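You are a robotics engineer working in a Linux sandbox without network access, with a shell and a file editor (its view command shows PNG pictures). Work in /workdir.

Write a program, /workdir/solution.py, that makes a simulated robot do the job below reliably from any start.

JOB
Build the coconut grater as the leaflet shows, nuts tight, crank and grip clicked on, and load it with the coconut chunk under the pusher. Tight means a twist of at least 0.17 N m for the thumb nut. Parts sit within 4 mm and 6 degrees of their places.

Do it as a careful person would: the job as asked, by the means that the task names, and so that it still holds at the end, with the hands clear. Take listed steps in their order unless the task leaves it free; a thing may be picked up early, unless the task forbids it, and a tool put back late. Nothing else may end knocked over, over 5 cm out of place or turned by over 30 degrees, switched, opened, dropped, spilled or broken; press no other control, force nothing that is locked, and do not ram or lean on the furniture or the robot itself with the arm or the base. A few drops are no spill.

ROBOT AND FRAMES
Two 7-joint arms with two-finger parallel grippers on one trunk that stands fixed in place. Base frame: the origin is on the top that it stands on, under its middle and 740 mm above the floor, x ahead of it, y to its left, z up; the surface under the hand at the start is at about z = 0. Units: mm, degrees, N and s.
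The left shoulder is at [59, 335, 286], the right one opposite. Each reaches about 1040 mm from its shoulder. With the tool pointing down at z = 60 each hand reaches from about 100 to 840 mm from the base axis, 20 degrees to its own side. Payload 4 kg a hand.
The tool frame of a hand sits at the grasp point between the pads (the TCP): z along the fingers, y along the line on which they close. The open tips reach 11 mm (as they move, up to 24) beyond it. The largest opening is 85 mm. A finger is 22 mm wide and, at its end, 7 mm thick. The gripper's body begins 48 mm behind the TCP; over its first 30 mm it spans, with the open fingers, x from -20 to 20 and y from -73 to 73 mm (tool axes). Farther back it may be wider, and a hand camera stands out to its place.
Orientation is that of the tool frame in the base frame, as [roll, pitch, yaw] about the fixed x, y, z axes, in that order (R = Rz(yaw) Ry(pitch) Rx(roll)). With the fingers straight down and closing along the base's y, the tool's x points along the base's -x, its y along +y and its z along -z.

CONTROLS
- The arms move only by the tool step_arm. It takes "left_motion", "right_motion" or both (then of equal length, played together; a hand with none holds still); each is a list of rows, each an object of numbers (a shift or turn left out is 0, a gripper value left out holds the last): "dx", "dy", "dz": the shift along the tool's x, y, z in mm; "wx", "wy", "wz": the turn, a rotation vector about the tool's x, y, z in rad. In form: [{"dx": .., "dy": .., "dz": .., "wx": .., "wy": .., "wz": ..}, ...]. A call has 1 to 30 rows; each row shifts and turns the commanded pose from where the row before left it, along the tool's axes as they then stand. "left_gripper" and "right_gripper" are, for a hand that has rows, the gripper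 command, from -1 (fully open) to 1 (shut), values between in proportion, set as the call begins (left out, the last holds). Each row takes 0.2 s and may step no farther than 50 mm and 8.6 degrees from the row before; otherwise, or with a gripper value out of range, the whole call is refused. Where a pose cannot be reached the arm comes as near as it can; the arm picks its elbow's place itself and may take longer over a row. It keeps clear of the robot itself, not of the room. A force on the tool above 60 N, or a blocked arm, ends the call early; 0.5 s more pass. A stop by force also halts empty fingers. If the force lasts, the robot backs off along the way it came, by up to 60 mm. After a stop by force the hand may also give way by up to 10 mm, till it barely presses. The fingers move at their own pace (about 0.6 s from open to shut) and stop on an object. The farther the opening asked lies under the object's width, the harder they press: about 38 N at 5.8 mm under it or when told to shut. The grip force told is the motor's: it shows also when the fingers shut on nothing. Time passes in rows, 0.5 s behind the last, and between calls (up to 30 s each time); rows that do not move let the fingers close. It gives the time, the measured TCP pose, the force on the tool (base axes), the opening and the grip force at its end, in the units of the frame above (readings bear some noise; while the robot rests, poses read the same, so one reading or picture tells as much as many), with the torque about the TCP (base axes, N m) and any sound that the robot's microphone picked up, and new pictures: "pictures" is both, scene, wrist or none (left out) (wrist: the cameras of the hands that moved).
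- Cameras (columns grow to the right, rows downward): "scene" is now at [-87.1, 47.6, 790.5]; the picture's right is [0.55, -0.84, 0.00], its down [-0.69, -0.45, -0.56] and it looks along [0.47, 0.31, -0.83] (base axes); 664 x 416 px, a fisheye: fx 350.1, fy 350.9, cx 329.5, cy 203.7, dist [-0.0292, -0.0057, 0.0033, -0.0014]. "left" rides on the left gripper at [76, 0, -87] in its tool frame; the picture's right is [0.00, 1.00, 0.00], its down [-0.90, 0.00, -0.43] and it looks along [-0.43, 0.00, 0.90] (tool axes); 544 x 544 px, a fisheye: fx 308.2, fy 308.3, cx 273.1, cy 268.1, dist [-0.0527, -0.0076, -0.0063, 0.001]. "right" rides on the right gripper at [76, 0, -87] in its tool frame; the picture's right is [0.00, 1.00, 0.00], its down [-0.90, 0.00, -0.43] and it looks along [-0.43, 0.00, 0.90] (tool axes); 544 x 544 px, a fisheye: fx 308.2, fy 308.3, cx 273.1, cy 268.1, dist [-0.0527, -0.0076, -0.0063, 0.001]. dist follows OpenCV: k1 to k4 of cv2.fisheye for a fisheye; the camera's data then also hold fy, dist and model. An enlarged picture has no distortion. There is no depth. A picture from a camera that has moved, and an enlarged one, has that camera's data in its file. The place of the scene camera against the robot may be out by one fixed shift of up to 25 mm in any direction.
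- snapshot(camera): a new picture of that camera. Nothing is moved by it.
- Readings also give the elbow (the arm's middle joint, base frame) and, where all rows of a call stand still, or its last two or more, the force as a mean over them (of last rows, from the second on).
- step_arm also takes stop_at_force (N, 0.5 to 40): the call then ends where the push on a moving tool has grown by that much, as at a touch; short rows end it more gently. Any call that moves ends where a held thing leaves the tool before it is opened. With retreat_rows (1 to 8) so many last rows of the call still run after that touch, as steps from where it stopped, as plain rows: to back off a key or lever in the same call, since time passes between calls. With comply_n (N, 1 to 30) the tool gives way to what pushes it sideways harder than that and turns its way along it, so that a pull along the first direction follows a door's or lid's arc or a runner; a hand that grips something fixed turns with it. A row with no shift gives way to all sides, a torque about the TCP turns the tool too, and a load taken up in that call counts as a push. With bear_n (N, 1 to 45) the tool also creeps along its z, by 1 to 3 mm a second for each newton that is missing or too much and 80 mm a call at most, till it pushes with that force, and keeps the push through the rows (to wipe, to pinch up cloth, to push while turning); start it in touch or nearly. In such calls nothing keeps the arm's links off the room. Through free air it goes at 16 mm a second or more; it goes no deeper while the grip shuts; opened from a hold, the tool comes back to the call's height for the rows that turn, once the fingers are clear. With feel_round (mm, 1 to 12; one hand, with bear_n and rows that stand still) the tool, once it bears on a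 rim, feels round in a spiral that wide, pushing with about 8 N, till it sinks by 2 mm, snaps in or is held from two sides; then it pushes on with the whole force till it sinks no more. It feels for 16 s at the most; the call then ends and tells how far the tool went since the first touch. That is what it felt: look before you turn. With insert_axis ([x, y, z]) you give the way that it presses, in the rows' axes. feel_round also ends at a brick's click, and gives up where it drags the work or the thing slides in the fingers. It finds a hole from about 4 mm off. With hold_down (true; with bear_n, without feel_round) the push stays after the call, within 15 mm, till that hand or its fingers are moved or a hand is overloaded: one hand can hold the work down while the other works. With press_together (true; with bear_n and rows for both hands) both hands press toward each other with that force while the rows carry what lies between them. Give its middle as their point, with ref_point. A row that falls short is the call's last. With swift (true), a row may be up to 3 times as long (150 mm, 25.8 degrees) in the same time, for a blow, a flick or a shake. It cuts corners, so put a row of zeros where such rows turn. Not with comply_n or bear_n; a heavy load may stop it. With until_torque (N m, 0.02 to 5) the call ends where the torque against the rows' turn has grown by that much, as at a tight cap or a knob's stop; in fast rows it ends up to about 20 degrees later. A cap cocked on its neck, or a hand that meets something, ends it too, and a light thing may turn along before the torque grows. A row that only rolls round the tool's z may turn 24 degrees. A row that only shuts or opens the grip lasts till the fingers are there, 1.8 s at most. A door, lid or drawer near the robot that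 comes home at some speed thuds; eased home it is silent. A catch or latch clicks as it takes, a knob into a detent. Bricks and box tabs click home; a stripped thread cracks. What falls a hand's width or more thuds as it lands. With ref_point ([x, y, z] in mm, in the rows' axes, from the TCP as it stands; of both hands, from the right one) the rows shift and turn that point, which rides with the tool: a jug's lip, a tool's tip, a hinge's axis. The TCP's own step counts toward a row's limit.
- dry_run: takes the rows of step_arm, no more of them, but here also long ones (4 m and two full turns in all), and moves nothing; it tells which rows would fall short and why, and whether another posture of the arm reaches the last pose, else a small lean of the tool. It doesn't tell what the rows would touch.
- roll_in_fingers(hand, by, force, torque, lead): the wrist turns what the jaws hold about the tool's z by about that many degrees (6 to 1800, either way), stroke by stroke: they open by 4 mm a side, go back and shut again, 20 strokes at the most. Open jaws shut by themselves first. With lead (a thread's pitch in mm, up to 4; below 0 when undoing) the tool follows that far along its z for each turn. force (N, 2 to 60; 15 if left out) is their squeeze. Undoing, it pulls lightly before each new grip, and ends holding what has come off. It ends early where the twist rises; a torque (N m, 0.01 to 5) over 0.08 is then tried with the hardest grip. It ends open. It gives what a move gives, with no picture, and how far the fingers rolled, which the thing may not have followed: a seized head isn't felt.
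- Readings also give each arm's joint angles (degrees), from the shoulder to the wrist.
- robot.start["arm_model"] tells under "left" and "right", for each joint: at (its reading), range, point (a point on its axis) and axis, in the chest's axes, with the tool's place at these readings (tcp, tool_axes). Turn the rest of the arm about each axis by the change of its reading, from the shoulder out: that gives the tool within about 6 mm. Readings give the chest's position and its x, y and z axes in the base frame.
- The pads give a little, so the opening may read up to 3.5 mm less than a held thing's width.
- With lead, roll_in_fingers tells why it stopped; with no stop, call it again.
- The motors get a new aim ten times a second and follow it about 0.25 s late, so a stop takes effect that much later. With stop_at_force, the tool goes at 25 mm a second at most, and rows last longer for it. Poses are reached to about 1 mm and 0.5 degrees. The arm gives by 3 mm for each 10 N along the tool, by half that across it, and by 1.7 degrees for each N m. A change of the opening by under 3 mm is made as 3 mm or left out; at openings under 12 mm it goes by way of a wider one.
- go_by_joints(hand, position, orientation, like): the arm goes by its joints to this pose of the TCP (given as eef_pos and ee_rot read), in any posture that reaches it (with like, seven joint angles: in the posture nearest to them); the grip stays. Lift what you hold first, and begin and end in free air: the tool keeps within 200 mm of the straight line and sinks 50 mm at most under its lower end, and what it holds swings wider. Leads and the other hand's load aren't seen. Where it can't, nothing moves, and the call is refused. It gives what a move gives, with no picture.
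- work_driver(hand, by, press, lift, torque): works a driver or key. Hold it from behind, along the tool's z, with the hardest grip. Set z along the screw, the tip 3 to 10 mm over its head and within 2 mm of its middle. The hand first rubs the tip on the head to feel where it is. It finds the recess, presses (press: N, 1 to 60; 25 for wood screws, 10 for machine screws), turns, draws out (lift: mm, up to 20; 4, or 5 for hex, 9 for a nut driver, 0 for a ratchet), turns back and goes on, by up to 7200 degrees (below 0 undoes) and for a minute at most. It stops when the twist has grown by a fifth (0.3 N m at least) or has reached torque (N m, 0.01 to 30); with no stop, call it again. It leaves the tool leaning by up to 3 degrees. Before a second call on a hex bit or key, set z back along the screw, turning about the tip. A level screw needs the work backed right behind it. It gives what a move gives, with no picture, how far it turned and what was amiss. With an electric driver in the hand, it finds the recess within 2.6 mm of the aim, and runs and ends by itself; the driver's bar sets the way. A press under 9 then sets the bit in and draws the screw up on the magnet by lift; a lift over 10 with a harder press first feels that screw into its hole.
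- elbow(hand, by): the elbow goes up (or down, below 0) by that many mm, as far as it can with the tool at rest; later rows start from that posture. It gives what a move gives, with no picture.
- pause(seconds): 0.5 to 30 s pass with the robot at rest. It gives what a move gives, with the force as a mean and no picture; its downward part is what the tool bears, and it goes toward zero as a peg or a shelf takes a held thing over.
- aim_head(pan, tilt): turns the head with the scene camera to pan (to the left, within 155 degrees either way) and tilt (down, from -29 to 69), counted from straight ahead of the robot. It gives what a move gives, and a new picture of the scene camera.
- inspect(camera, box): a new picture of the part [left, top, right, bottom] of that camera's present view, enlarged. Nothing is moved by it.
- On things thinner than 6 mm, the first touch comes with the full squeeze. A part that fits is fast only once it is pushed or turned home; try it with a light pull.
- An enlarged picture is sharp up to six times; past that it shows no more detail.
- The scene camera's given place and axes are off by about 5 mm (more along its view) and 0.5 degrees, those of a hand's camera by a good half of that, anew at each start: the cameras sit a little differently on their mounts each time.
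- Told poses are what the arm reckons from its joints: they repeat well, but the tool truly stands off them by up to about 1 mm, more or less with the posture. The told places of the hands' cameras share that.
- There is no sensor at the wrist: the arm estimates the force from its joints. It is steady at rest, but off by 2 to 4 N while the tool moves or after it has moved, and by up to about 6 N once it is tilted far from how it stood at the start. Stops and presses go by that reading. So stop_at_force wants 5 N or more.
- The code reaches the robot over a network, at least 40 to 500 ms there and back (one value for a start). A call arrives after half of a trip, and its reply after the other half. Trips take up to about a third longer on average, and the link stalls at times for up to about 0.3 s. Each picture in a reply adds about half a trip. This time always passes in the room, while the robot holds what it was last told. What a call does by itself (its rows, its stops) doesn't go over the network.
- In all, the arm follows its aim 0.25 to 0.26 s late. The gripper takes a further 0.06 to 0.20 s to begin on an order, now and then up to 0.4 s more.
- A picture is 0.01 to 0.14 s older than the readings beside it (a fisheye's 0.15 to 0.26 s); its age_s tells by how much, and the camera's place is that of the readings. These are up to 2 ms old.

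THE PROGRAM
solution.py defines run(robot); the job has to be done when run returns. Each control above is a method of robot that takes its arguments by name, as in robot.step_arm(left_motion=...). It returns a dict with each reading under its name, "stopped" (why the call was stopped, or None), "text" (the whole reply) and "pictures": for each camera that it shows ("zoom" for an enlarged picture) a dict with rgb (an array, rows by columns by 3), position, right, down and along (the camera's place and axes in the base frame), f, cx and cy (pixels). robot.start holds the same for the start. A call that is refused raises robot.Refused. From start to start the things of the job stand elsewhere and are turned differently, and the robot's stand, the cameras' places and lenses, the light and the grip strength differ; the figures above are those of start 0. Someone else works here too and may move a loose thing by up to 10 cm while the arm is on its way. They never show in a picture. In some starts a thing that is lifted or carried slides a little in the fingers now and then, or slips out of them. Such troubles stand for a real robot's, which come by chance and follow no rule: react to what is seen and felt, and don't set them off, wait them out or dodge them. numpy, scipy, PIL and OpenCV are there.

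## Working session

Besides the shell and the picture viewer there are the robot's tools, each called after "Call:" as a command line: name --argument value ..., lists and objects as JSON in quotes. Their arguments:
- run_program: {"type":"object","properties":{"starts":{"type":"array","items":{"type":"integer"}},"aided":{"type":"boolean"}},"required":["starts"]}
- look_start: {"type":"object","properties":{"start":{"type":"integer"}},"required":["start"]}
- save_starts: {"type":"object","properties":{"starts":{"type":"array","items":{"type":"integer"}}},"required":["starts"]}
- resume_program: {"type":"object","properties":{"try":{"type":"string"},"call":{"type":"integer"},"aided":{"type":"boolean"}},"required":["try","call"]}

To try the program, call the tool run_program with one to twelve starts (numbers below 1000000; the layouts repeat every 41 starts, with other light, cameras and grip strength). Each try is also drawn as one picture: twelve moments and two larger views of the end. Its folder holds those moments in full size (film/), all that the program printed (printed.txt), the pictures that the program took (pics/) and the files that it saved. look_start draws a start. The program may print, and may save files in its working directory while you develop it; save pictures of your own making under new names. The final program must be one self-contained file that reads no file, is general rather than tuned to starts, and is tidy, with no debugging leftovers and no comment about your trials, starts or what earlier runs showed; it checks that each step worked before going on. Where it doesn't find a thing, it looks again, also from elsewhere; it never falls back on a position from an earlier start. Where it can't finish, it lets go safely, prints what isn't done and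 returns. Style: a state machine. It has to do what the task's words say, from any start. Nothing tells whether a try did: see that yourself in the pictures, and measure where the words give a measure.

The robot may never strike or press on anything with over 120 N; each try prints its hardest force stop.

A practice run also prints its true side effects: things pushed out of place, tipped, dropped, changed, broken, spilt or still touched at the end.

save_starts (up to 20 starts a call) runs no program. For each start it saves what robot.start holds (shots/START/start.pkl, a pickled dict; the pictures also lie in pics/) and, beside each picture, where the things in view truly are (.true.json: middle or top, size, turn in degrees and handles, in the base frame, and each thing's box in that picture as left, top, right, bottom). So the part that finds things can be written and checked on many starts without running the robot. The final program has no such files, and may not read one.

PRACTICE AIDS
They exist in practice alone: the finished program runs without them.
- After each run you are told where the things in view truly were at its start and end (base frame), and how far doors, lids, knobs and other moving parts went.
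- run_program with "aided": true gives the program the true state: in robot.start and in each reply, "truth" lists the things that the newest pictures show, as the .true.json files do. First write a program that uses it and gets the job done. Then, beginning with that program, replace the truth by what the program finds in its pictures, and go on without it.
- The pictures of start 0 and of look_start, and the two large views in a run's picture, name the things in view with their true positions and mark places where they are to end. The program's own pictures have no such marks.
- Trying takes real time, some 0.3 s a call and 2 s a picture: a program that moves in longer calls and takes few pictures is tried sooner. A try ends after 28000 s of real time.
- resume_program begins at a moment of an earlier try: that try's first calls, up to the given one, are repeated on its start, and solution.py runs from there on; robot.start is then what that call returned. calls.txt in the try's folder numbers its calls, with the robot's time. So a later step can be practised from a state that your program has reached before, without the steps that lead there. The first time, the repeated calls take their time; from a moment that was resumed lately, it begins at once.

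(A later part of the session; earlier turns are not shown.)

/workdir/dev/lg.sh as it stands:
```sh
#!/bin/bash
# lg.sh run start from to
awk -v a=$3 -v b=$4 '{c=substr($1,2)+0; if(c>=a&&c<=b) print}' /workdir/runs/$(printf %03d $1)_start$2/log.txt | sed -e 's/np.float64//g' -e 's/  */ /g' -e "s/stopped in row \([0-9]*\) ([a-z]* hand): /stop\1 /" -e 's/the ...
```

```bash
cd /workdir; dev/lg.sh 52 52 172 260 230 | grep -v "locate\|lag\|merit\|prefer" | head -90
```

```text
[172 417s] step right 23 {'t_force': 8} [334.6, 255.0, 50.4] F [-2.3, -0.5, -2.4] w 18.1 31.0 ['stop23 force
[172 417s] RELEASE lock pin 
[176 424s] VERIFY lock pin 
[177 424s] CHOOSE 
[177 424s] APPROACH drum cradle 
[177 424s] !! approach: there is no way to the drum cradle
[177 424s] RECOVER drum cradle 
[178 427s] CHOOSE 
[178 427s] APPROACH drum cradle 
[180 444s] GRASP drum cradle right 1.2 [-0.05, 0.34, -0.94]
[183 447s] !! grasp: the right arm did not get through
[183 447s] RECOVER drum cradle 
[185 452s] step right 12 {'t_force': 25} [219.7, 364.4, 120.5] F [0.3, -1.8, -0.3] w 53.1 0.0 
[185 452s] CHOOSE 
[185 452s] APPROACH drum cradle 
[185 452s] !! approach: there is no way to the drum cradle
[185 452s] RECOVER drum cradle 
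[186 455s] CHOOSE 
[186 455s] APPROACH drum cradle 
[187 464s] GRASP drum cradle right 0.9 [-0.05, 0.33, -0.94]
[190 467s] !! grasp: the right arm did not get through
[190 467s] RECOVER drum cradle 
[192 472s] step right 12 {'t_force': 25} [219.8, 364.8, 119.6] F [0.6, -0.9, 0.2] w 53.1 0.0 
[192 472s] CHOOSE 
[192 472s] APPROACH drum cradle 
[194 486s] GRASP drum cradle right 14.0 [-0.56, 0.43, -0.71]
[199 492s] step right 10 {'t_force': 10} [170.7, 392.2, 75.4] F [-0.3, -0.8, 1.6] w 19.9 0.0 
[200 494s] step right 3 {'gripper': 1.0} [170.9, 392.2, 75.8] F [-0.2, -0.7, 1.8] w 5.2 29.8 
[200 494s] LIFT drum cradle 
[202 498s] CARRY drum cradle 
[204 507s] SET_DOWN drum cradle right 10.2 [0.01, 0.71, -0.7]
[207 512s] step right 8 {'t_force': 7} [383.0, 528.3, 75.8] F [-0.4, -0.5, 3.5] w 5.2 29.0 
[212 518s] CHOOSE 
[212 518s] APPROACH drum cradle 
[212 518s] !! approach: there is no way to the drum cradle
[212 518s] RECOVER drum cradle 
[213 522s] CHOOSE 
[213 522s] APPROACH drum cradle 
[214 535s] GRASP drum cradle right 3.3 [-0.01, 0.76, -0.65]
[219 541s] step right 9 {'t_force': 10} [461.4, 448.8, 74.9] F [0.1, -2.3, 0.7] w 26.0 0.1 
[220 543s] step right 3 {'gripper': 1.0} [462.2, 449.6, 74.4] F [-1.4, -1.4, 0.1] w 5.2 29.8 
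[220 543s] LIFT drum cradle 
[222 547s] CARRY drum cradle 
[224 554s] SET_DOWN drum cradle right 13.1 [-0.01, 0.77, -0.63]
[227 559s] step right 8 {'t_force': 7} [463.4, 451.1, 73.8] F [0.0, -0.7, 2.5] w 5.2 29.5 
[232 565s] CHOOSE 
[232 565s] APPROACH drum cradle 
[232 565s] !! approach: there is no way to the drum cradle
[232 565s] RECOVER drum cradle 
[233 570s] CHOOSE 
[233 570s] APPROACH drum cradle 
[234 583s] GRASP drum cradle right 3.1 [-0.01, 0.76, -0.64]
[239 589s] step right 10 {'t_force': 10} [461.7, 451.4, 74.8] F [0.6, -1.8, 1.1] w 26.0 0.1 
[240 590s] step right 3 {'gripper': 1.0} [461.7, 451.3, 74.5] F [0.4, -1.8, 0.8] w 5.2 29.4 
[240 590s] LIFT drum cradle 
[241 593s] step right 7 {} [461.5, 451.3, 101.4] F [-0.6, -0.4, 1.2] w 0.0 25.3 ['stop7 the held thing left the tool; the commanded pose is now the']
[241 593s] !! lift: the right arm did not get through
[241 593s] RECOVER drum cradle 
[243 599s] step right 22 {'t_force': 25} [461.1, 450.9, 210.8] F [0.4, -0.9, -0.6] w 26.0 0.1 
[243 599s] CHOOSE 
[243 599s] SEARCH 
[246 603s] blob [431. 513.] 1084 cradle 1.15 err[-1.2 -0.1 -0.1] y-122.0 t0 #95
[246 603s] CHOOSE 
[246 603s] STUDY 
[248 610s] CHOOSE 
[248 610s] APPROACH drum cradle 
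[248 610s] !! approach: there is no way to the drum cradle
[248 610s] RECOVER drum cradle 
[249 614s] CHOOSE 
[249 614s] APPROACH drum cradle 
[250 627s] GRASP drum cradle right 3.4 [-0.17, 0.75, -0.64]
[255 634s] step right 9 {'t_force': 10} [390.3, 506.2, 73.7] F [0.4, -1.8, 0.6] w 26.0 0.2 
[256 635s] step right 3 {'gripper': 1.0} [390.4, 506.2, 73.8] F [0.4, -1.7, 1.1] w 5.2 29.4 
[256 635s] LIFT drum cradle 
[258 639s] CARRY drum cradle 
```

```bash
cd /workdir && sed -n 135,150p src/f_arm.py; sed -n 1,28p src/f_arm.py; grep -h "stopped on its way" -B3 runs/052_*/log.txt | cut -c1-330
```

```text
                                         orientation=angles.tolist(), like=np.degrees(joints).tolist())['stopped']
            except self.link.robot.Refused:
                self.balked = joints
                return False
            self.aim = self.tool
            if stopped:
                raise Mishap(f'the {self.side} arm was stopped on its way')
            if np.abs(self.joints - joints).max() > 0.2:
                return False
        return True

    def look(self, points):
        """An enlarged picture that holds these points."""
        self.lens.pose = self.tool @ self.camera @ self.mount
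        pixels = np.clip(self.lens.project(points), 0, self.lens.size - 1)
        side = int(np.clip(np.ptp(pixels, axis=0).max() + 24, 110, self.lens.size.min()))
# ----------------------------------------------------------------------------
# Moving an arm and looking through its camera.
# ----------------------------------------------------------------------------

class Link:
    """The robot and its latest readings."""

    def __init__(self, robot):
        self.robot, self.readings = robot, dict(robot.start)
        self.heard = ''

    def call(self, control, **arguments):
        reply = getattr(self.robot, control)(**arguments)
        self.readings.update(reply)
        self.heard += ' '.join(line for line in reply['text'].splitlines() if line.startswith('heard'))
        return reply


def between(A, B, shares):
    """Poses on the straight way from A to B."""
    twist = to_twist(inverse(A) @ B)
    return [A @ from_twist(share * twist) for share in shares]


def eased(A, B, stride):
    """Rows of at most stride mm and a few degrees from A to B, starting and ending gently."""
    distance, angle = gap(A, B)
    count = math.ceil(max(distance / stride, angle / 4.5, 1e-3))
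[633 1371s] CARRY thumb nut 
[634 1371s]   locate nut 0.95 d[-0.1 -0.3 -0.7] r[-0.  -0.4 -0.1] err[ 1.  -0.9  0.2] y-91.0 t90 #198
[635 1376s]   go right dq 34 off 1.3 [ 46.  40. -16.  90.   8.  46. -51.] [338.5, 125.8, 112.2] ['stopped (right hand): the held thing left the tool; the commanded pose is now the measured']
[635 1376s] !! carry: the right arm was stopped on its way
--
[337 771s]   locate nut 0.97 d[-0.6 -0.1  0.1] r[-0.   0.1 -0. ] err[-0.2  0.1  1.2] y97.0 t90 #124
[339 778s]   go right dq 30 off 5.7 [ 54.  31. -13. 103. -35.   6.   2.] [300.3, 269.1, 203.9] []
[341 783s]   go right dq 13 off 17.3 [ 61.  46. -16.  90. -59. -36.  39.] [428.8, 351.6, 219.3] ['heard: thud', 'stopped (right hand): the held thing left the tool; the commanded pose is now the measured']
[341 783s] !! carry: the right arm was stopped on its way
--
[620 1400s] CARRY crank 
[621 1400s]   locate crank 0.79 d[-0.6  0.7 -0.3] r[-0.7 -0.8  0.5] err[ 0.1  0.2 -0.3] y-43.0 t0 #188
[622 1403s]   go left dq 3 off 25.0 [36. 32. -1. 81.  1. 67.  4.] [467.9, 21.8, 210.9] ['heard: thud', 'stopped (left hand): the held thing left the tool; the commanded pose is now the measured ']
[622 1403s] !! carry: the left arm was stopped on its way
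--
[763 1715s] CARRY coconut chunk 
[764 1715s]   locate chunk 0.83 d[-0.6 -0.2 -0.3] r[0.1 0.8 0.2] err[-0.4  0.2 -0. ] y-12.0 t0 #231
[765 1718s]   go left dq 9 off 54.0 [-13.   8.   0. 118.   4.  68.  13.] [293.7, 403.9, 219.8] ['heard: thud', 'stopped (left hand): the held thing left the tool; the commanded pose is now the measured ']
[765 1718s] !! carry: the left arm was stopped on its way
```

```bash
cd /workdir; ls; ls runs | tail -15; wc -l src/*.py
```

```text
dev
pics
runs
shots
solution.py
src
src_v1
src_v10
src_v11
src_v12
src_v13
src_v2
src_v3
src_v4
src_v5
src_v6
src_v7
src_v8
src_v9
start0
051_start41
051_start47
051_start53
052_start44
052_start46
052_start51
052_start52
052_start54
052_start56
052_start57
052_start59
052_start66
052_start67
052_start68
052_start69
    94 src/a_geom.py
   154 src/b_shapes.py
   289 src/c_parts.py
   212 src/d_view.py
   152 src/e_room.py
   183 src/f_arm.py
   234 src/g_plan.py
   275 src/h2_survey.py
   231 src/h_scene.py
   416 src/i_choice.py
   221 src/j_body.py
   610 src/k_job.py
  3071 total
```

```bash
cd /workdir; cat src/g_plan.py src/f_arm.py
```

```text
# ----------------------------------------------------------------------------
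# Postures for a path of the tool, and the way from posture to posture.
# ----------------------------------------------------------------------------

@dataclass
class Postures:
    """Postures from which an arm can follow paths: which path, the joints at its ends, the price."""
    path: np.ndarray
    first: np.ndarray
    last: np.ndarray
    price: np.ndarray


def sweep(paths, stride=14.0):
    """Paths (count, keys, 4, 4) with poses added between their keys, which differ little in turn."""
    legs = []
    for k in range(paths.shape[1] - 1):
        A, B = paths[:, k, None], paths[:, k + 1, None]
        count = math.ceil(np.linalg.norm((B - A)[..., :3, 3], axis=-1).max() / stride) + 1
        legs.append(A + np.linspace(0, 1, count)[:, None, None] * (B - A))
    return np.concatenate(legs, 1)


def placed(spheres, tools):
    return spheres[:, :3] @ np.swapaxes(tools[..., :3, :3], -1, -2) + tools[..., None, :3, 3]


def room_for(paths, spheres, solids):
    """The least clearance of spheres that ride along each path."""
    centres = placed(spheres, sweep(paths))
    return solids.clearance(centres.reshape(-1, len(spheres), 3), spheres[:, 3], 25).reshape(len(paths), -1).min(1)


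def above_table(paths, spheres):
    return (placed(spheres, paths)[..., 2] - spheres[:, 3]).min((1, 2))


def arm_clearance(chain, tools, links, solids):
    """How far the links are from the room and the table, and the hand from the upper arm."""
    hand = placed(np.array([(0, 0, -20, 0), (0, 0, -120, 0), (70, 0, -130, 0)]), tools)
    own = np.linalg.norm(hand[:, :, None] - links[:, None, :3], axis=3).min((1, 2)) - 125
    return np.minimum.reduce([solids.clearance(links, chain.radii), (links[..., 2] - chain.radii).min(1), own])


def postures(arm, paths, prices, solids, most):
    """Finds and prices the postures for the cheapest paths."""
    chain, prices = arm.chain, np.where(arm.shuns(paths).any(1), np.inf, prices)
    chosen = np.argsort(prices)[:most]
    chosen = chosen[np.isfinite(prices[chosen])]
    if not len(chosen):
        return Postures(chosen, np.zeros((0, 7)), np.zeros((0, 7)), np.zeros(0))
    index, joints = chain.seeds(paths[chosen, 0])
    path, first, price = chosen[index], None, np.zeros(len(index))
    for k in range(paths.shape[1] if len(path) else 0):
        joints, arrived, links = chain.track(joints, paths[path, k])
        here = chain.strain(joints) + crowding(arm_clearance(chain, paths[path, k], links, solids) - 8, 45)
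        price = np.maximum(price, np.where(arrived & (chain.margin(joints) > 6), here, np.inf))
        first = joints if first is None else first
    good = np.isfinite(price)
    return Postures(path[good], (joints if first is None else first)[good], joints[good], price[good] + prices[path[good]])


def effort(a, b):
    """A price for the joint travel from each of the postures a to each of b."""
    return (np.abs(a[:, None] - b) * (1.0, 1.0, 0.8, 0.8, 0.4, 0.5, 0.25)).sum(2) * 0.3


def room_in(arm, joints, solids):
    """The room that the arm, its hand and its load have in each of the postures, and the tool's poses there."""
    chain, spheres = arm.chain, arm.spheres()
    tools, points, _ = chain.forward(joints)
    centres = placed(spheres, tools)
    return np.minimum.reduce([solids.clearance(centres, spheres[:, 3]), (centres[..., 2] - spheres[:, 3]).min(1),
                              arm_clearance(chain, tools, chain.link_spheres(points), solids)]), tools


def fall_risk(arm, tools):
    """A price for how far the load would fall from these poses of the tool, and how near the table's rear edge."""
    if not len(arm.load):
        return np.zeros(len(tools))
    centres = placed(arm.load, tools)
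    height, depth = (centres[..., 2] - arm.load[:, 3]).min(1), centres[..., 0].min(1)
    return (height / 200) ** 2 + (np.maximum(200 - depth, 0) / 100) ** 2


def least_prices(starts, ends):
    return 1 + 0.3 * np.abs(ends - starts).max(-1)


def leg_prices(arm, starts, ends, solids):
    """Prices moves of the joints from starts to ends; one that the robot would not make directly is barred."""
    lengths = np.abs(ends - starts).max(1)
    count = int(np.clip(lengths.max() * 10, 8, 30))
    shares = np.linspace(0, 1, count)[:, None]
    clearance, tools = room_in(arm, (starts[:, None] + shares * (ends - starts)[:, None]).reshape(-1, 7), solids)
    clearance = clearance.reshape(len(starts), count)
    at_ends = clearance[:, :1] + shares.T * (clearance[:, -1:] - clearance[:, :1])
    needed = np.minimum(at_ends - 5, 20)
    way = tools[:, :3, 3].reshape(len(starts), count, 3)
    stray = np.linalg.norm(way - (way[:, :1] + shares * (way[:, -1:] - way[:, :1])), axis=2).max(1)
    sink = np.minimum(way[:, 0, 2], way[:, -1, 2]) - way[..., 2].min(1)
    price = least_prices(starts, ends) + 6 * (np.maximum(1 - clearance / 50, 0) ** 2).mean(1) \
        + (lengths + 0.3) * fall_risk(arm, tools).reshape(-1, count).mean(1)
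    return np.where((clearance > needed).all(1) & (stray < 170) & (sink < 35), price, np.inf)


def steps_off(tool, length):
    """Poses a short straight way off the tool's: up, back along the fingers, and all round."""
    ways = [Z, -tool[:3, 2]] + [unit(level(angle) + rise * Z) for angle in range(0, 360, 45) for rise in (0, 1)]
    return np.array([moved(tool, length * way) for way in ways])


def forecourts(arm, posture, solids):
    """The few postures close to this one that are easiest to get to and have the most room."""
    ends = steps_off(arm.tool_at(posture), 80)
    starts = np.tile(posture, (len(ends), 1))
    found, arrived, _ = arm.chain.track(starts, ends, 8)
    prices = leg_prices(arm, starts, found, solids) + crowding(room_in(arm, found, solids)[0], 60) - 0.003 * ends[:, 2, 3]
    return found[np.argsort(np.where(arrived, prices, np.inf))[:3]]


def usable(arm, joints, solids):
    """The postures that leave room, or at least as much of it as the arm has at its rest."""
    needed = np.clip(room_in(arm, arm.rest[None], solids)[0] - 3, 0, 15)
    return joints[(arm.chain.margin(joints) > 8) & (room_in(arm, joints, solids)[0] > needed)]


def waypoints(arm, start, goal, solids):
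    """Postures between two others: close to them, in the plane of either, or with the hand raised, lowered or drawn inward."""
    chain = arm.chain
    shares = np.linspace(0, 1, 5)[:, None]
    joints = start + shares * (goal - start)
    tools = chain.forward(joints)[0]
    line = tools[0, :3, 3] + shares * (tools[-1, :3, 3] - tools[0, :3, 3])
    middle = np.tile([360, 0.45 * chain.points[0, 1], 430], (5, 1))
    raised = np.column_stack([line[:, :2], np.maximum(line[:, 2] + 90, 350)])
    places = [raised, (raised + middle) / 2, middle]
    if len(arm.load):
        places += [line, line + 50 * Z] + [line * (1, 1, 0) + 190 * Z + 110 * level(way) for way in range(0, 360, 90)]
    targets = np.tile(tools, (len(places), 1, 1))
    targets[:, :3, 3] = np.concatenate(places)
    found, arrived, _ = chain.track(np.tile(joints, (len(places), 1)), targets, 8)
    planar = [np.where([1, 0, 1, 0, 0, 0, 0], end, joints[2]) for end in (start, goal)]
    return np.concatenate([joints[1:-1], planar, found[arrived], forecourts(arm, start, solids), forecourts(arm, goal, solids)])


def scattered(arm, start, goal, solids):
    """Postures strewn round two others, near and far."""
    spreads = np.radians(np.geomspace(8, 45, 300))[:, None] * np.random.default_rng(0).normal(size=(300, 7))
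    return np.concatenate([usable(arm, posture + spreads, solids)[::2][:70] for posture in (start, goal)])


def cheapest_way(arm, nodes, solids):
    """A cheap way over the postures from the first to the last, or None; the search grows greedier as it goes on."""
    last = len(nodes) - 1
    spent, before, done = np.full(len(nodes), np.inf), np.zeros(len(nodes), int), np.zeros(len(nodes), bool)
    ahead = least_prices(nodes, nodes[last])
    spent[0] = ahead[last] = 0
    for step in range(50):
        hopes = np.where(done, np.inf, spent + max(1, 3 * step - 33) * ahead)
        k = hopes.argmin()
        if k == last or not np.isfinite(hopes[k]):
            break
        done[k] = True
        least = spent[k] + least_prices(nodes, nodes[k])
        live = np.flatnonzero(~done & (least < spent) & (least + ahead < spent[last]))
        if len(live):
            totals = spent[k] + leg_prices(arm, np.tile(nodes[k], (len(live), 1)), nodes[live], solids)
            before[live[totals < spent[live]]] = k
            spent[live] = np.minimum(spent[live], totals)
    if not np.isfinite(spent[last]):
        return None
    way = [last]
    while way[0]:
        way.insert(0, before[way[0]])
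    return nodes[way]


def route(arm, start, goal, solids):
    """The postures by which the arm gets from start to goal, or None."""
    if leg_prices(arm, start[None], goal[None], solids)[0] < 3.2:
        return [goal]
    nodes = usable(arm, waypoints(arm, start, goal, solids), solids)
    way = cheapest_way(arm, np.vstack([goal, nodes, start]), solids)
    if way is None:
        way = cheapest_way(arm, np.vstack([goal, nodes, scattered(arm, start, goal, solids), start]), solids)
    return None if way is None else [*way[-2:0:-1], goal]


def room_toward(arm, ends, solids, begin=0.0):
    """The room that the arm keeps on short straight moves of its tool, from a share of the way on."""
    joints, arrived, links = arm.chain.track(np.tile(arm.joints, (len(ends), 1)), ends, 6)
    paths, spheres = np.stack([arm.tool + begin * (ends - arm.tool), ends], 1), arm.spheres()
    room = np.minimum.reduce([room_for(paths, spheres, solids), above_table(paths, spheres),
                              arm_clearance(arm.chain, ends, links, solids)])
    return np.where(arrived & (arm.chain.margin(joints) > 6), room, -np.inf)


def peek(arm, part, solids):
    """A pose close by from which the camera sees the host's peg, past the fingers and the part in them."""
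    middle = part.host.pose @ shift(*part.peg_middle) @ swing(Z, part.way)
    spots = apply(middle, [12 * level(a) + z * part.travel * Z for a in range(0, 360, 45) for z in (-0.5, 0, 0.5)])
    screens = np.concatenate([arm.screens(), apply(part.held, part.kind.shape.triangles)])
    offsets = np.array([(x, y, 0) for x in (0, -30, -60) for y in (0, 35, -35, 70, -70)])
    tools = np.array([arm.tool @ shift(*offset) for offset in offsets])
    room = room_toward(arm, tools, solids)
    merit = np.where(room >= min(room[0], 8) - 1, -0.001 * np.linalg.norm(offsets, axis=1), -np.inf)
    for k, T in enumerate(tools):
        camera = T @ arm.camera
        ray = middle[:3, 3] - camera[:3, 3]
        merit[k] += unhidden(apply(inverse(T), spots), arm.camera[:3, 3], screens).mean() \
            - 0.003 * angle_between(ray, -Z) - (angle_between(ray, camera[:3, 2]) > 40)
    return tools[merit.argmax()]


def vantages(arm, target, distance, slants):
    """Tool poses from which the camera sees a point clear of the fingers, priced by how far off the slants they are."""
    ways = [Z] + [apply(turn(level(a), tilt), Z) for tilt in (15, 30, 45, 58) for a in range(0, 360, 30)]
    tools = [tool_pose(target + distance * way, -way, level(roll)) @ turn(X, -19) @ inverse(arm.camera)
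             for way in ways for roll in range(0, 360, 45)]
    return np.array(tools), np.repeat([(min(angle_between(way, s) for s in slants) / 15) ** 2 for way in ways], 8)


def arm_solids(arm, *all_joints, margin=0.0):
    """The room that an arm takes up in these postures."""
    chain = arm.chain
    hand = np.array([(0, 0, -5, 36), (0, 34, -62, 40), (0, -34, -62, 40), (0, 0, -115, 52), (0, 0, -160, 52),
                     (85, 0, -104, 32), (64, 0, -158, 52)], float)
    tools, points, _ = chain.forward(np.array(all_joints))
    centres = np.concatenate([chain.link_spheres(points), placed(hand, tools)], 1)
    radii = np.concatenate([chain.radii, hand[:, 3]]) + margin
    return Solids(balls=[np.append(centre, radius) for posture in centres for centre, radius in zip(posture, radii)])


# ----------------------------------------------------------------------------
# Moving an arm and looking through its camera.
# ----------------------------------------------------------------------------

class Link:
    """The robot and its latest readings."""

    def __init__(self, robot):
        self.robot, self.readings = robot, dict(robot.start)
        self.heard = ''

    def call(self, control, **arguments):
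        reply = getattr(self.robot, control)(**arguments)
        self.readings.update(reply)
        self.heard += ' '.join(line for line in reply['text'].splitlines() if line.startswith('heard'))
        return reply


def between(A, B, shares):
    """Poses on the straight way from A to B."""
    twist = to_twist(inverse(A) @ B)
    return [A @ from_twist(share * twist) for share in shares]


def eased(A, B, stride):
    """Rows of at most stride mm and a few degrees from A to B, starting and ending gently."""
    distance, angle = gap(A, B)
    count = math.ceil(max(distance / stride, angle / 4.5, 1e-3))
    weights = np.array([0.5] + [1.0] * (count - 1) + [0.35, 0.15])
    return between(A, B, np.cumsum(weights) / weights.sum())


def paced(A, B, stride):
    count = math.ceil(max(gap(A, B)[0] / stride, gap(A, B)[1] / 3, 1e-3))
    return between(A, B, np.arange(1, count + 1) / count)


class Arm:
    def __init__(self, link, side):
        self.link, self.side = link, side
        self.chain = Chain(link.readings, side)
        self.aim = self.tool
        self.lens = View(link.readings['pictures'][side])
        self.camera = inverse(self.tool) @ self.lens.told
        self.mount = np.eye(4)
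        self.load = np.zeros((0, 4))
        self.way_out, self.shunned, self.balked = [], [], None
        self.rest = np.radians([0, -15, 0, 68, 0, 92, 0]) * self.chain.signs

    def reading(self, name):
        return np.array(self.link.readings[f'{self.side}_{name}'], float)

    @property
    def tool(self):
        return pose(self.reading('eef_pos'), Rotation.from_euler('xyz', self.reading('ee_rot'), degrees=True).as_matrix())

    @property
    def joints(self):
        return np.radians(self.reading('joint angles'))

    @property
    def width(self):
        return float(np.clip(self.reading('grip_width'), 0, OPEN))

    @property
    def force(self):
        return self.reading('wrist_force')

    @property
    def resting(self):
        return bool(np.abs(self.joints - self.rest).max() < 0.2)

    def tool_at(self, joints):
        return self.chain.forward(joints[None])[0][0]

    def spheres(self):
        return np.concatenate([hand_spheres(self.width), self.load])

    def shuns(self, tools):
        """Tells which poses of the tool are like one that the robot has refused to go to."""
        like = np.zeros(tools.shape[:-2], bool)
        for T in self.shunned:
            like |= (np.linalg.norm((tools - T)[..., :3, 3], axis=-1) < 25) & ((tools * T)[..., :3, :3].sum((-1, -2)) > 2.93)
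        return like

    def screens(self):
        """The triangles of the gripper, in its own frame."""
        return np.concatenate([linkage(self.width), Shape(pads(self.width)).triangles])

    def follow(self, poses, width=None, **options):
        """Goes through the poses, one a row. Tells why the arm was stopped, if it was."""
        if width is not None:
            options[f'{self.side}_gripper'] = float(np.clip(1 - 2 * width / OPEN, -1, 1))
        for first in range(0, len(poses), 30):
            rows = []
            for T in poses[first:first + 30]:
                twist = to_twist(inverse(self.aim) @ T).round(7)
                rows.append(dict(zip(('dx', 'dy', 'dz', 'wx', 'wy', 'wz'), twist.tolist())))
                self.aim = T
            stopped = self.link.call('step_arm', **{f'{self.side}_motion': rows}, **options)['stopped']
            if stopped:
                self.aim = self.tool
                return stopped
        return None

    def glide(self, *targets, stride=28.0, width=None):
        """Goes through free air, straight from target to target."""
        poses = [T for A, B in zip((self.aim, *targets), targets) for T in eased(A, B, stride)]
        stopped = self.follow(poses + poses[-1:], width)
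        if stopped or gap(self.tool, targets[-1])[0] > 4:
            self.aim = self.tool
            raise Mishap(f'the {self.side} arm did not get through')

    def feel(self, target, force, stride=5.0):
        """Goes slowly toward the target; tells whether something stopped it."""
        return bool(self.follow(paced(self.aim, target, stride), stop_at_force=force))

    def set_jaws(self, width):
        self.follow([self.aim] * 3, width)

    def back_out(self):
        """Goes gently back along the way that the hand came in by."""
        self.aim, targets, self.way_out = self.tool, self.way_out, []
        return not any(self.feel(target, 25) for target in targets)

    def go(self, goal, more_legs=0):
        """Goes straight to a posture by the joints, in legs so short that the robot keeps to that way."""
        start, self.balked = self.joints, None
        count = math.ceil((np.abs(goal - start) / np.radians((40, 40, 40, 40, 40, 40, 80))).max()) + more_legs
        for joints in np.linspace(start, goal, count + 1)[1:]:
            T = self.tool_at(joints)
            angles = Rotation.from_matrix(T[:3, :3]).as_euler('xyz', degrees=True)
            try:
                stopped = self.link.call('go_by_joints', hand=self.side, position=T[:3, 3].tolist(),
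                                         orientation=angles.tolist(), like=np.degrees(joints).tolist())['stopped']
            except self.link.robot.Refused:
                self.balked = joints
                return False
            self.aim = self.tool
            if stopped:
                raise Mishap(f'the {self.side} arm was stopped on its way')
            if np.abs(self.joints - joints).max() > 0.2:
                return False
        return True

    def look(self, points):
        """An enlarged picture that holds these points."""
        self.lens.pose = self.tool @ self.camera @ self.mount
        pixels = np.clip(self.lens.project(points), 0, self.lens.size - 1)
        side = int(np.clip(np.ptp(pixels, axis=0).max() + 24, 110, self.lens.size.min()))
        corner = np.clip((pixels.min(0) + pixels.max(0) - side) // 2, 0, self.lens.size - side).astype(int)
        reply = self.link.call('inspect', camera=self.side, box=[*corner.tolist(), *(corner + side).tolist()])
        return self.view(reply['pictures']['zoom'])

    def look_wide(self):
        return self.view(self.link.call('snapshot', camera=self.side)['pictures'][self.side])

    def view(self, picture):
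        view = View(picture, self.mount)
        view.screens = apply(self.tool, self.screens())
        return view

    def calibrate(self):
        """Finds how the camera sits on the hand from where it sees the open pads, with their rubber faces."""
        width, self.mount = float(self.reading('grip_width')), np.eye(4)
        views = [self.look(apply(self.tool, pad.vertices)) for pad in pads(width)]
        shape, camera = Shape(pads(width, (0.4, 1.95, 7.1))), views[0].told
        for view in views:
            view.screens = np.zeros((0, 3, 3))
        seen, _ = locate(views, shape, self.tool, (2.5, 2.5, 4.5, 0, 0, 0), camera, seeds=5)
        local = inverse(camera) @ self.tool
        sights = [(view, shape, lambda values: camera @ from_twist(values) @ local) for view in views]
        error, score = fit(sights, (3, 3, 5, 0.005, 0.005, 0.005), (0.7, 0.5, 0.35, 0.35),
                           to_twist(inverse(camera) @ seen @ inverse(local)))
        if score > 0.6:
            self.mount = inverse(from_twist(error))
        return score > 0.6


class Mishap(Exception):
    """Something did not go as planned."""
```

```bash
cd /workdir; cat src/j_body.py
```

```text
# ----------------------------------------------------------------------------
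# The two arms moving about, and looking for the parts.
# ----------------------------------------------------------------------------

class Body:
    def __init__(self, robot, scene):
        self.link, self.scene = Link(robot), scene
        self.arms = [Arm(self.link, side) for side in ('left', 'right')]

    def other(self, arm):
        return self.arms[arm is self.arms[0]]

    def travel(self, arm, joints):
        """Takes the arm to a posture, if there is a way; after a refusal in other legs, and farther from the other arm."""
        other = self.other(arm)
        for attempt in range(3):
            if np.abs(arm.joints - joints).max() < 0.01:
                return True
            solids = self.scene.around() + self.scene.built() + arm_solids(other, other.joints, margin=35 * attempt)
            way = route(arm, arm.joints, joints, solids)
            if way is None and self.edge_away(arm, solids):
                way = route(arm, arm.joints, joints, solids)
            if way is None:
                return False
            if all(arm.go(posture, attempt) for posture in way):
                return True
            if other.resting and np.array_equal(arm.balked, joints) and joints is not arm.rest:
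                arm.shunned.append(arm.tool_at(joints))
                return False
        return False

    def edge_away(self, arm, solids):
        """Moves a hemmed-in hand a short straight way to where it has more room; tells whether it did."""
        ends = steps_off(arm.tool, 70)
        here = room_toward(arm, arm.tool[None], solids)[0]
        room = np.where(room_toward(arm, ends, solids) > min(here, 5) - 1, room_toward(arm, ends, solids, 0.8), -np.inf)
        if not room.max() > here + 5:
            return False
        arm.feel(ends[room.argmax()], 15)
        return True

    def park(self, arm):
        return arm.resting or self.travel(arm, arm.rest)

    def park_both(self):
        return all([self.park(arm) for arm in self.arms + self.arms[:1]][1:])

    def reach(self, arm, joints):
        """Parks the other arm and takes this one to a posture, by way of its own rest if need be."""
        if arm.shuns(arm.tool_at(joints)) or not (self.park(self.other(arm)) or self.park_both()):
            return False
        if self.travel(arm, joints):
            return True
        return not (arm.resting or arm.shuns(arm.tool_at(joints))) and self.park(arm) and self.travel(arm, joints)

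    def see(self, target, distance, slants):
        """Brings a hand's camera to where it sees a point from about one of the slants; gives that arm."""
        solids, choices = self.scene.around() + self.scene.built(), []
        for arm in self.arms:
            other = self.other(arm)
            tools, prices = vantages(arm, target, distance, slants)
            prices = prices + crowding(room_for(np.stack([tools, tools], 1), arm.spheres(), solids) - 5, 20)
            found = postures(arm, tools[:, None], prices, solids + arm_solids(other, other.rest), 200)
            totals = found.price + effort(arm.joints[None], found.first)[0] + (0 if other.resting else 1)
            choices += [(totals[k], arm, found.first[k]) for k in np.argsort(totals)[:3]]
        return next((arm for _, arm, joints in sorted(choices, key=lambda c: c[0]) if self.reach(arm, joints)), None)


class Scout:
    """Finds the parts on the table."""

    FAIR, SURE = 0.66, 0.92

    def __init__(self, body, scene):
        self.body, self.scene = body, scene
        self.sightings = []

    def overview(self, arm):
        other = self.body.other(arm)
        return Overview(arm.look_wide(), (STAND + arm_solids(other, other.joints)).hulls())

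    def look_over(self, target, distance, slant, all_rests=False):
        """Looks for the missing parts round a point, enlarging each thing that is not yet known."""
        scene = self.scene
        arm = self.body.see(target, distance, [slant])
        if arm is None:
            return None
        overview, tried = self.overview(arm), []
        kinds = dict.fromkeys(scene.appearance(part) for part in scene.parts if part.lost)
        wanted = [(kind, rest) for kind in kinds for rest in kind.rests[:None if all_rests else kind.usual]]
        for _ in range(20):
            known = [part.corners() for part in scene.parts if part.known] + \
                    [apply(s.pose, s.kind.shape.corners) for s in self.sightings if s.merit > self.SURE]
            blob = next((b for b in overview.blobs(scene.area, known) if np.linalg.norm(b.mean(0) - target) < 0.57 * distance
                         and all(np.linalg.norm(b.mean(0) - middle) > 6 for middle in tried)), None)
            if blob is None:
                break
            tried.append(blob.mean(0))
            self.examine(arm, blob, wanted)
        return overview

    def look_over_plate(self, slant):
        """Looks whether a missing part has fallen on the base's plate."""
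        scene = self.scene
        arm = self.body.see(scene.base.middle, 340, [slant])
        if arm is None:
            return
        view = arm.look(scene.base.corners())
        known = [apply(part.pose, piece.vertices) for part in scene.parts[1:] if part.known
                 for piece in part.kind.shape.pieces if len(piece.vertices)]
        wanted = [(part.kind, rest) for part in scene.parts if part.lost for rest in part.kind.rests]
        for blob in plate_blobs(view, scene.base.pose, known):
            self.examine(arm, blob, wanted)

    def examine(self, arm, blob, wanted):
        view = arm.look(np.concatenate([blob + 14 * level(angle) for angle in range(0, 360, 90)]))
        sighting = recognise(view, blob, wanted)
        if sighting and self.scene.base.known:
            sighting = self.bettered(self.scene.screened(view, about=sighting.middle), sighting)
        if sighting and sighting.merit > self.FAIR:
            self.sightings.append(sighting)

    def bettered(self, view, sighting, part=None):
        """A poor sighting, put right if its part leans on the grater or on another part."""
        if not 0.3 < sighting.merit < self.SURE:
            return sighting
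        supports = self.scene.solids(lambda p: p.known and p is not part)
        tried = [prop_up(view, replace(sighting, pose=T), supports) for T in (sighting.pose, *sighting.rivals[:2])]
        return max([sighting] + tried, key=lambda s: s.merit)

    def look_at_seat(self, part):
        """Looks whether a missing part has stayed on its seat or on the way there; tells whether it has."""
        kind, seat = part.kind, part.target
        poses = [moved(seat, -part.inward * back) for back in np.arange(0, min(part.travel, 30) + 3, 6)]
        for slant in (Z, *(part.host.pose[:3, :3] @ unit((0.5, side, 1.3)) for side in (1, -1))):
            arm = self.body.see(apply(seat, kind.shape.middle), 290, [slant])
            if arm is None:
                continue
            view = arm.look(np.concatenate([part.corners(T) for T in poses]))
            view = self.scene.screened(view, about=seat[:3, 3])
            T, score = max((locate([view], kind.shape, T, (1.5, 1.5, 2, 3, 3, 0 if kind.turned else 3), T) for T in poses),
                           key=lambda result: result[1])
            if merit_of(view, kind, T, score) > 0.8:
                home = gap(T, seat)[0] < part.slack and angle_between(T[:3, 2], seat[:3, 2]) < 5
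                part.pose, part.lost, part.fitted = T, False, home and part.fastening in ('rests', 'drops', 'slides')
                return True
        return False

    def map_round(self, part):
        """Looks from all sides, low down, how much room the clutter really leaves round a part."""
        scene, overviews = self.scene, []
        for way in range(0, 360, 45):
            arm = self.body.see(part.middle + 20 * Z, 400, [apply(turn(level(way), 45), Z)])
            if arm and all(np.linalg.norm((arm.tool @ arm.camera)[:3, 3] - o.view.eye) > 90 for o in overviews):
                overviews.append(self.overview(arm))
        near = np.linalg.norm(GRID[::3, ::3] - part.middle, axis=2) < 220
        scene.heights = np.where(near, np.minimum(scene.heights, ceilings(overviews, scene.area)), scene.heights)
        scene.sort_clutter(part.middle)

    def assign(self):
        """Takes the best sightings for the missing parts; tells whether there was any.

        A part that has fallen may lie against the grater, or where it has knocked another part away.
        """
        scene, found = self.scene, False
        for sighting in sorted(self.sightings, key=lambda s: -s.merit):
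            part = next((p for p in scene.parts if p.lost and p.kind.label == sighting.kind.label), None)
            if part is None:
                continue
            decoys = [decoy for decoy in scene.decoys if decoy.kind is part.kind and sighting.clashes(decoy)]
            ousted = [p for p in scene.parts if p.known and sighting.clashes(p)]
            fallen = part.trace is not None and all(p.kind is not part.kind for p in ousted)
            if (fallen or not ousted) and (sighting.merit > self.SURE or not decoys + ousted):
                for p in ousted:
                    if not p.fitted and np.linalg.norm(sighting.middle - part.trace) > 8:
                        p.lost, p.trace = True, p.middle
                self.sightings.remove(sighting)
                scene.decoys = [decoy for decoy in scene.decoys if decoy not in decoys]
                part.rivals, part.propped = sighting.rivals, sighting.propped
                part.doubtful = bool(sighting.merit < self.SURE or part.rivals or part.propped or part.kind.twin or part is scene.base)
                scene.move(part, sighting.pose)
                part.lost = part.checked = part.mapped = False
                found = True
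        if found:
            scene.sort_clutter()
        return found

    def study(self, part):
        """Looks closely, and aslant, whether a part is what it was taken for and which way round it lies."""
        kind, poses = self.scene.appearance(part), [part.pose, *part.rivals]
        slants = [apply(turn(level(a), 38 if part.rivals else 25), Z) for a in range(0, 360, 90)]
        if kind.twin:
            slants = unit(kind.twin[1]) @ part.pose[:3, :3].T
        merit, votes, views = 0.0, 0.0, []

        def refined(T):
            found, score = locate([view], kind.shape, T, on_table(kind, T, 4, 5))
            sighting = Sighting(kind, found if score > 0.6 * kind.par else T, merit_of(view, kind, found, score))
            return sighting if part.trace is None or part is self.scene.base else self.bettered(view, sighting, part)

        for _ in range(3 if kind.twin else 2):
            arm = self.body.see(part.middle, 250 + 0.8 * kind.shape.radius, slants)
            if arm is None:
                return True
            view = arm.look(np.concatenate([apply(T, kind.shape.corners) for T in poses]))
            view = self.scene.screened(view, *self.scene.group(part))
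            pair = [max(map(refined, poses), key=lambda sighting: sighting.merit)]
            if kind.twin:
                pair.append(refined(pair[0].pose @ kind.twin[0]))
            votes += preference(view, kind, pair[0].pose, pair[1].pose) if kind.twin else 100
            merit, poses = max(merit, *(sighting.merit for sighting in pair)), [pair[0].pose]
            part.propped |= pair[0].propped
            views.append(view)
            if merit > 0.85 and abs(votes) > 20 and len(views) > part.propped:
                break
            slants = [s for s in slants if angle_between(s, view.eye - part.middle) > 30] or slants
        found = pair[0 if votes > 0 else 1].pose
        self.scene.move(part, locate(views, kind.shape, found, (2, 2, 3, 4, 4, 4))[0] if part.propped else found)
        return merit > 0.75
```

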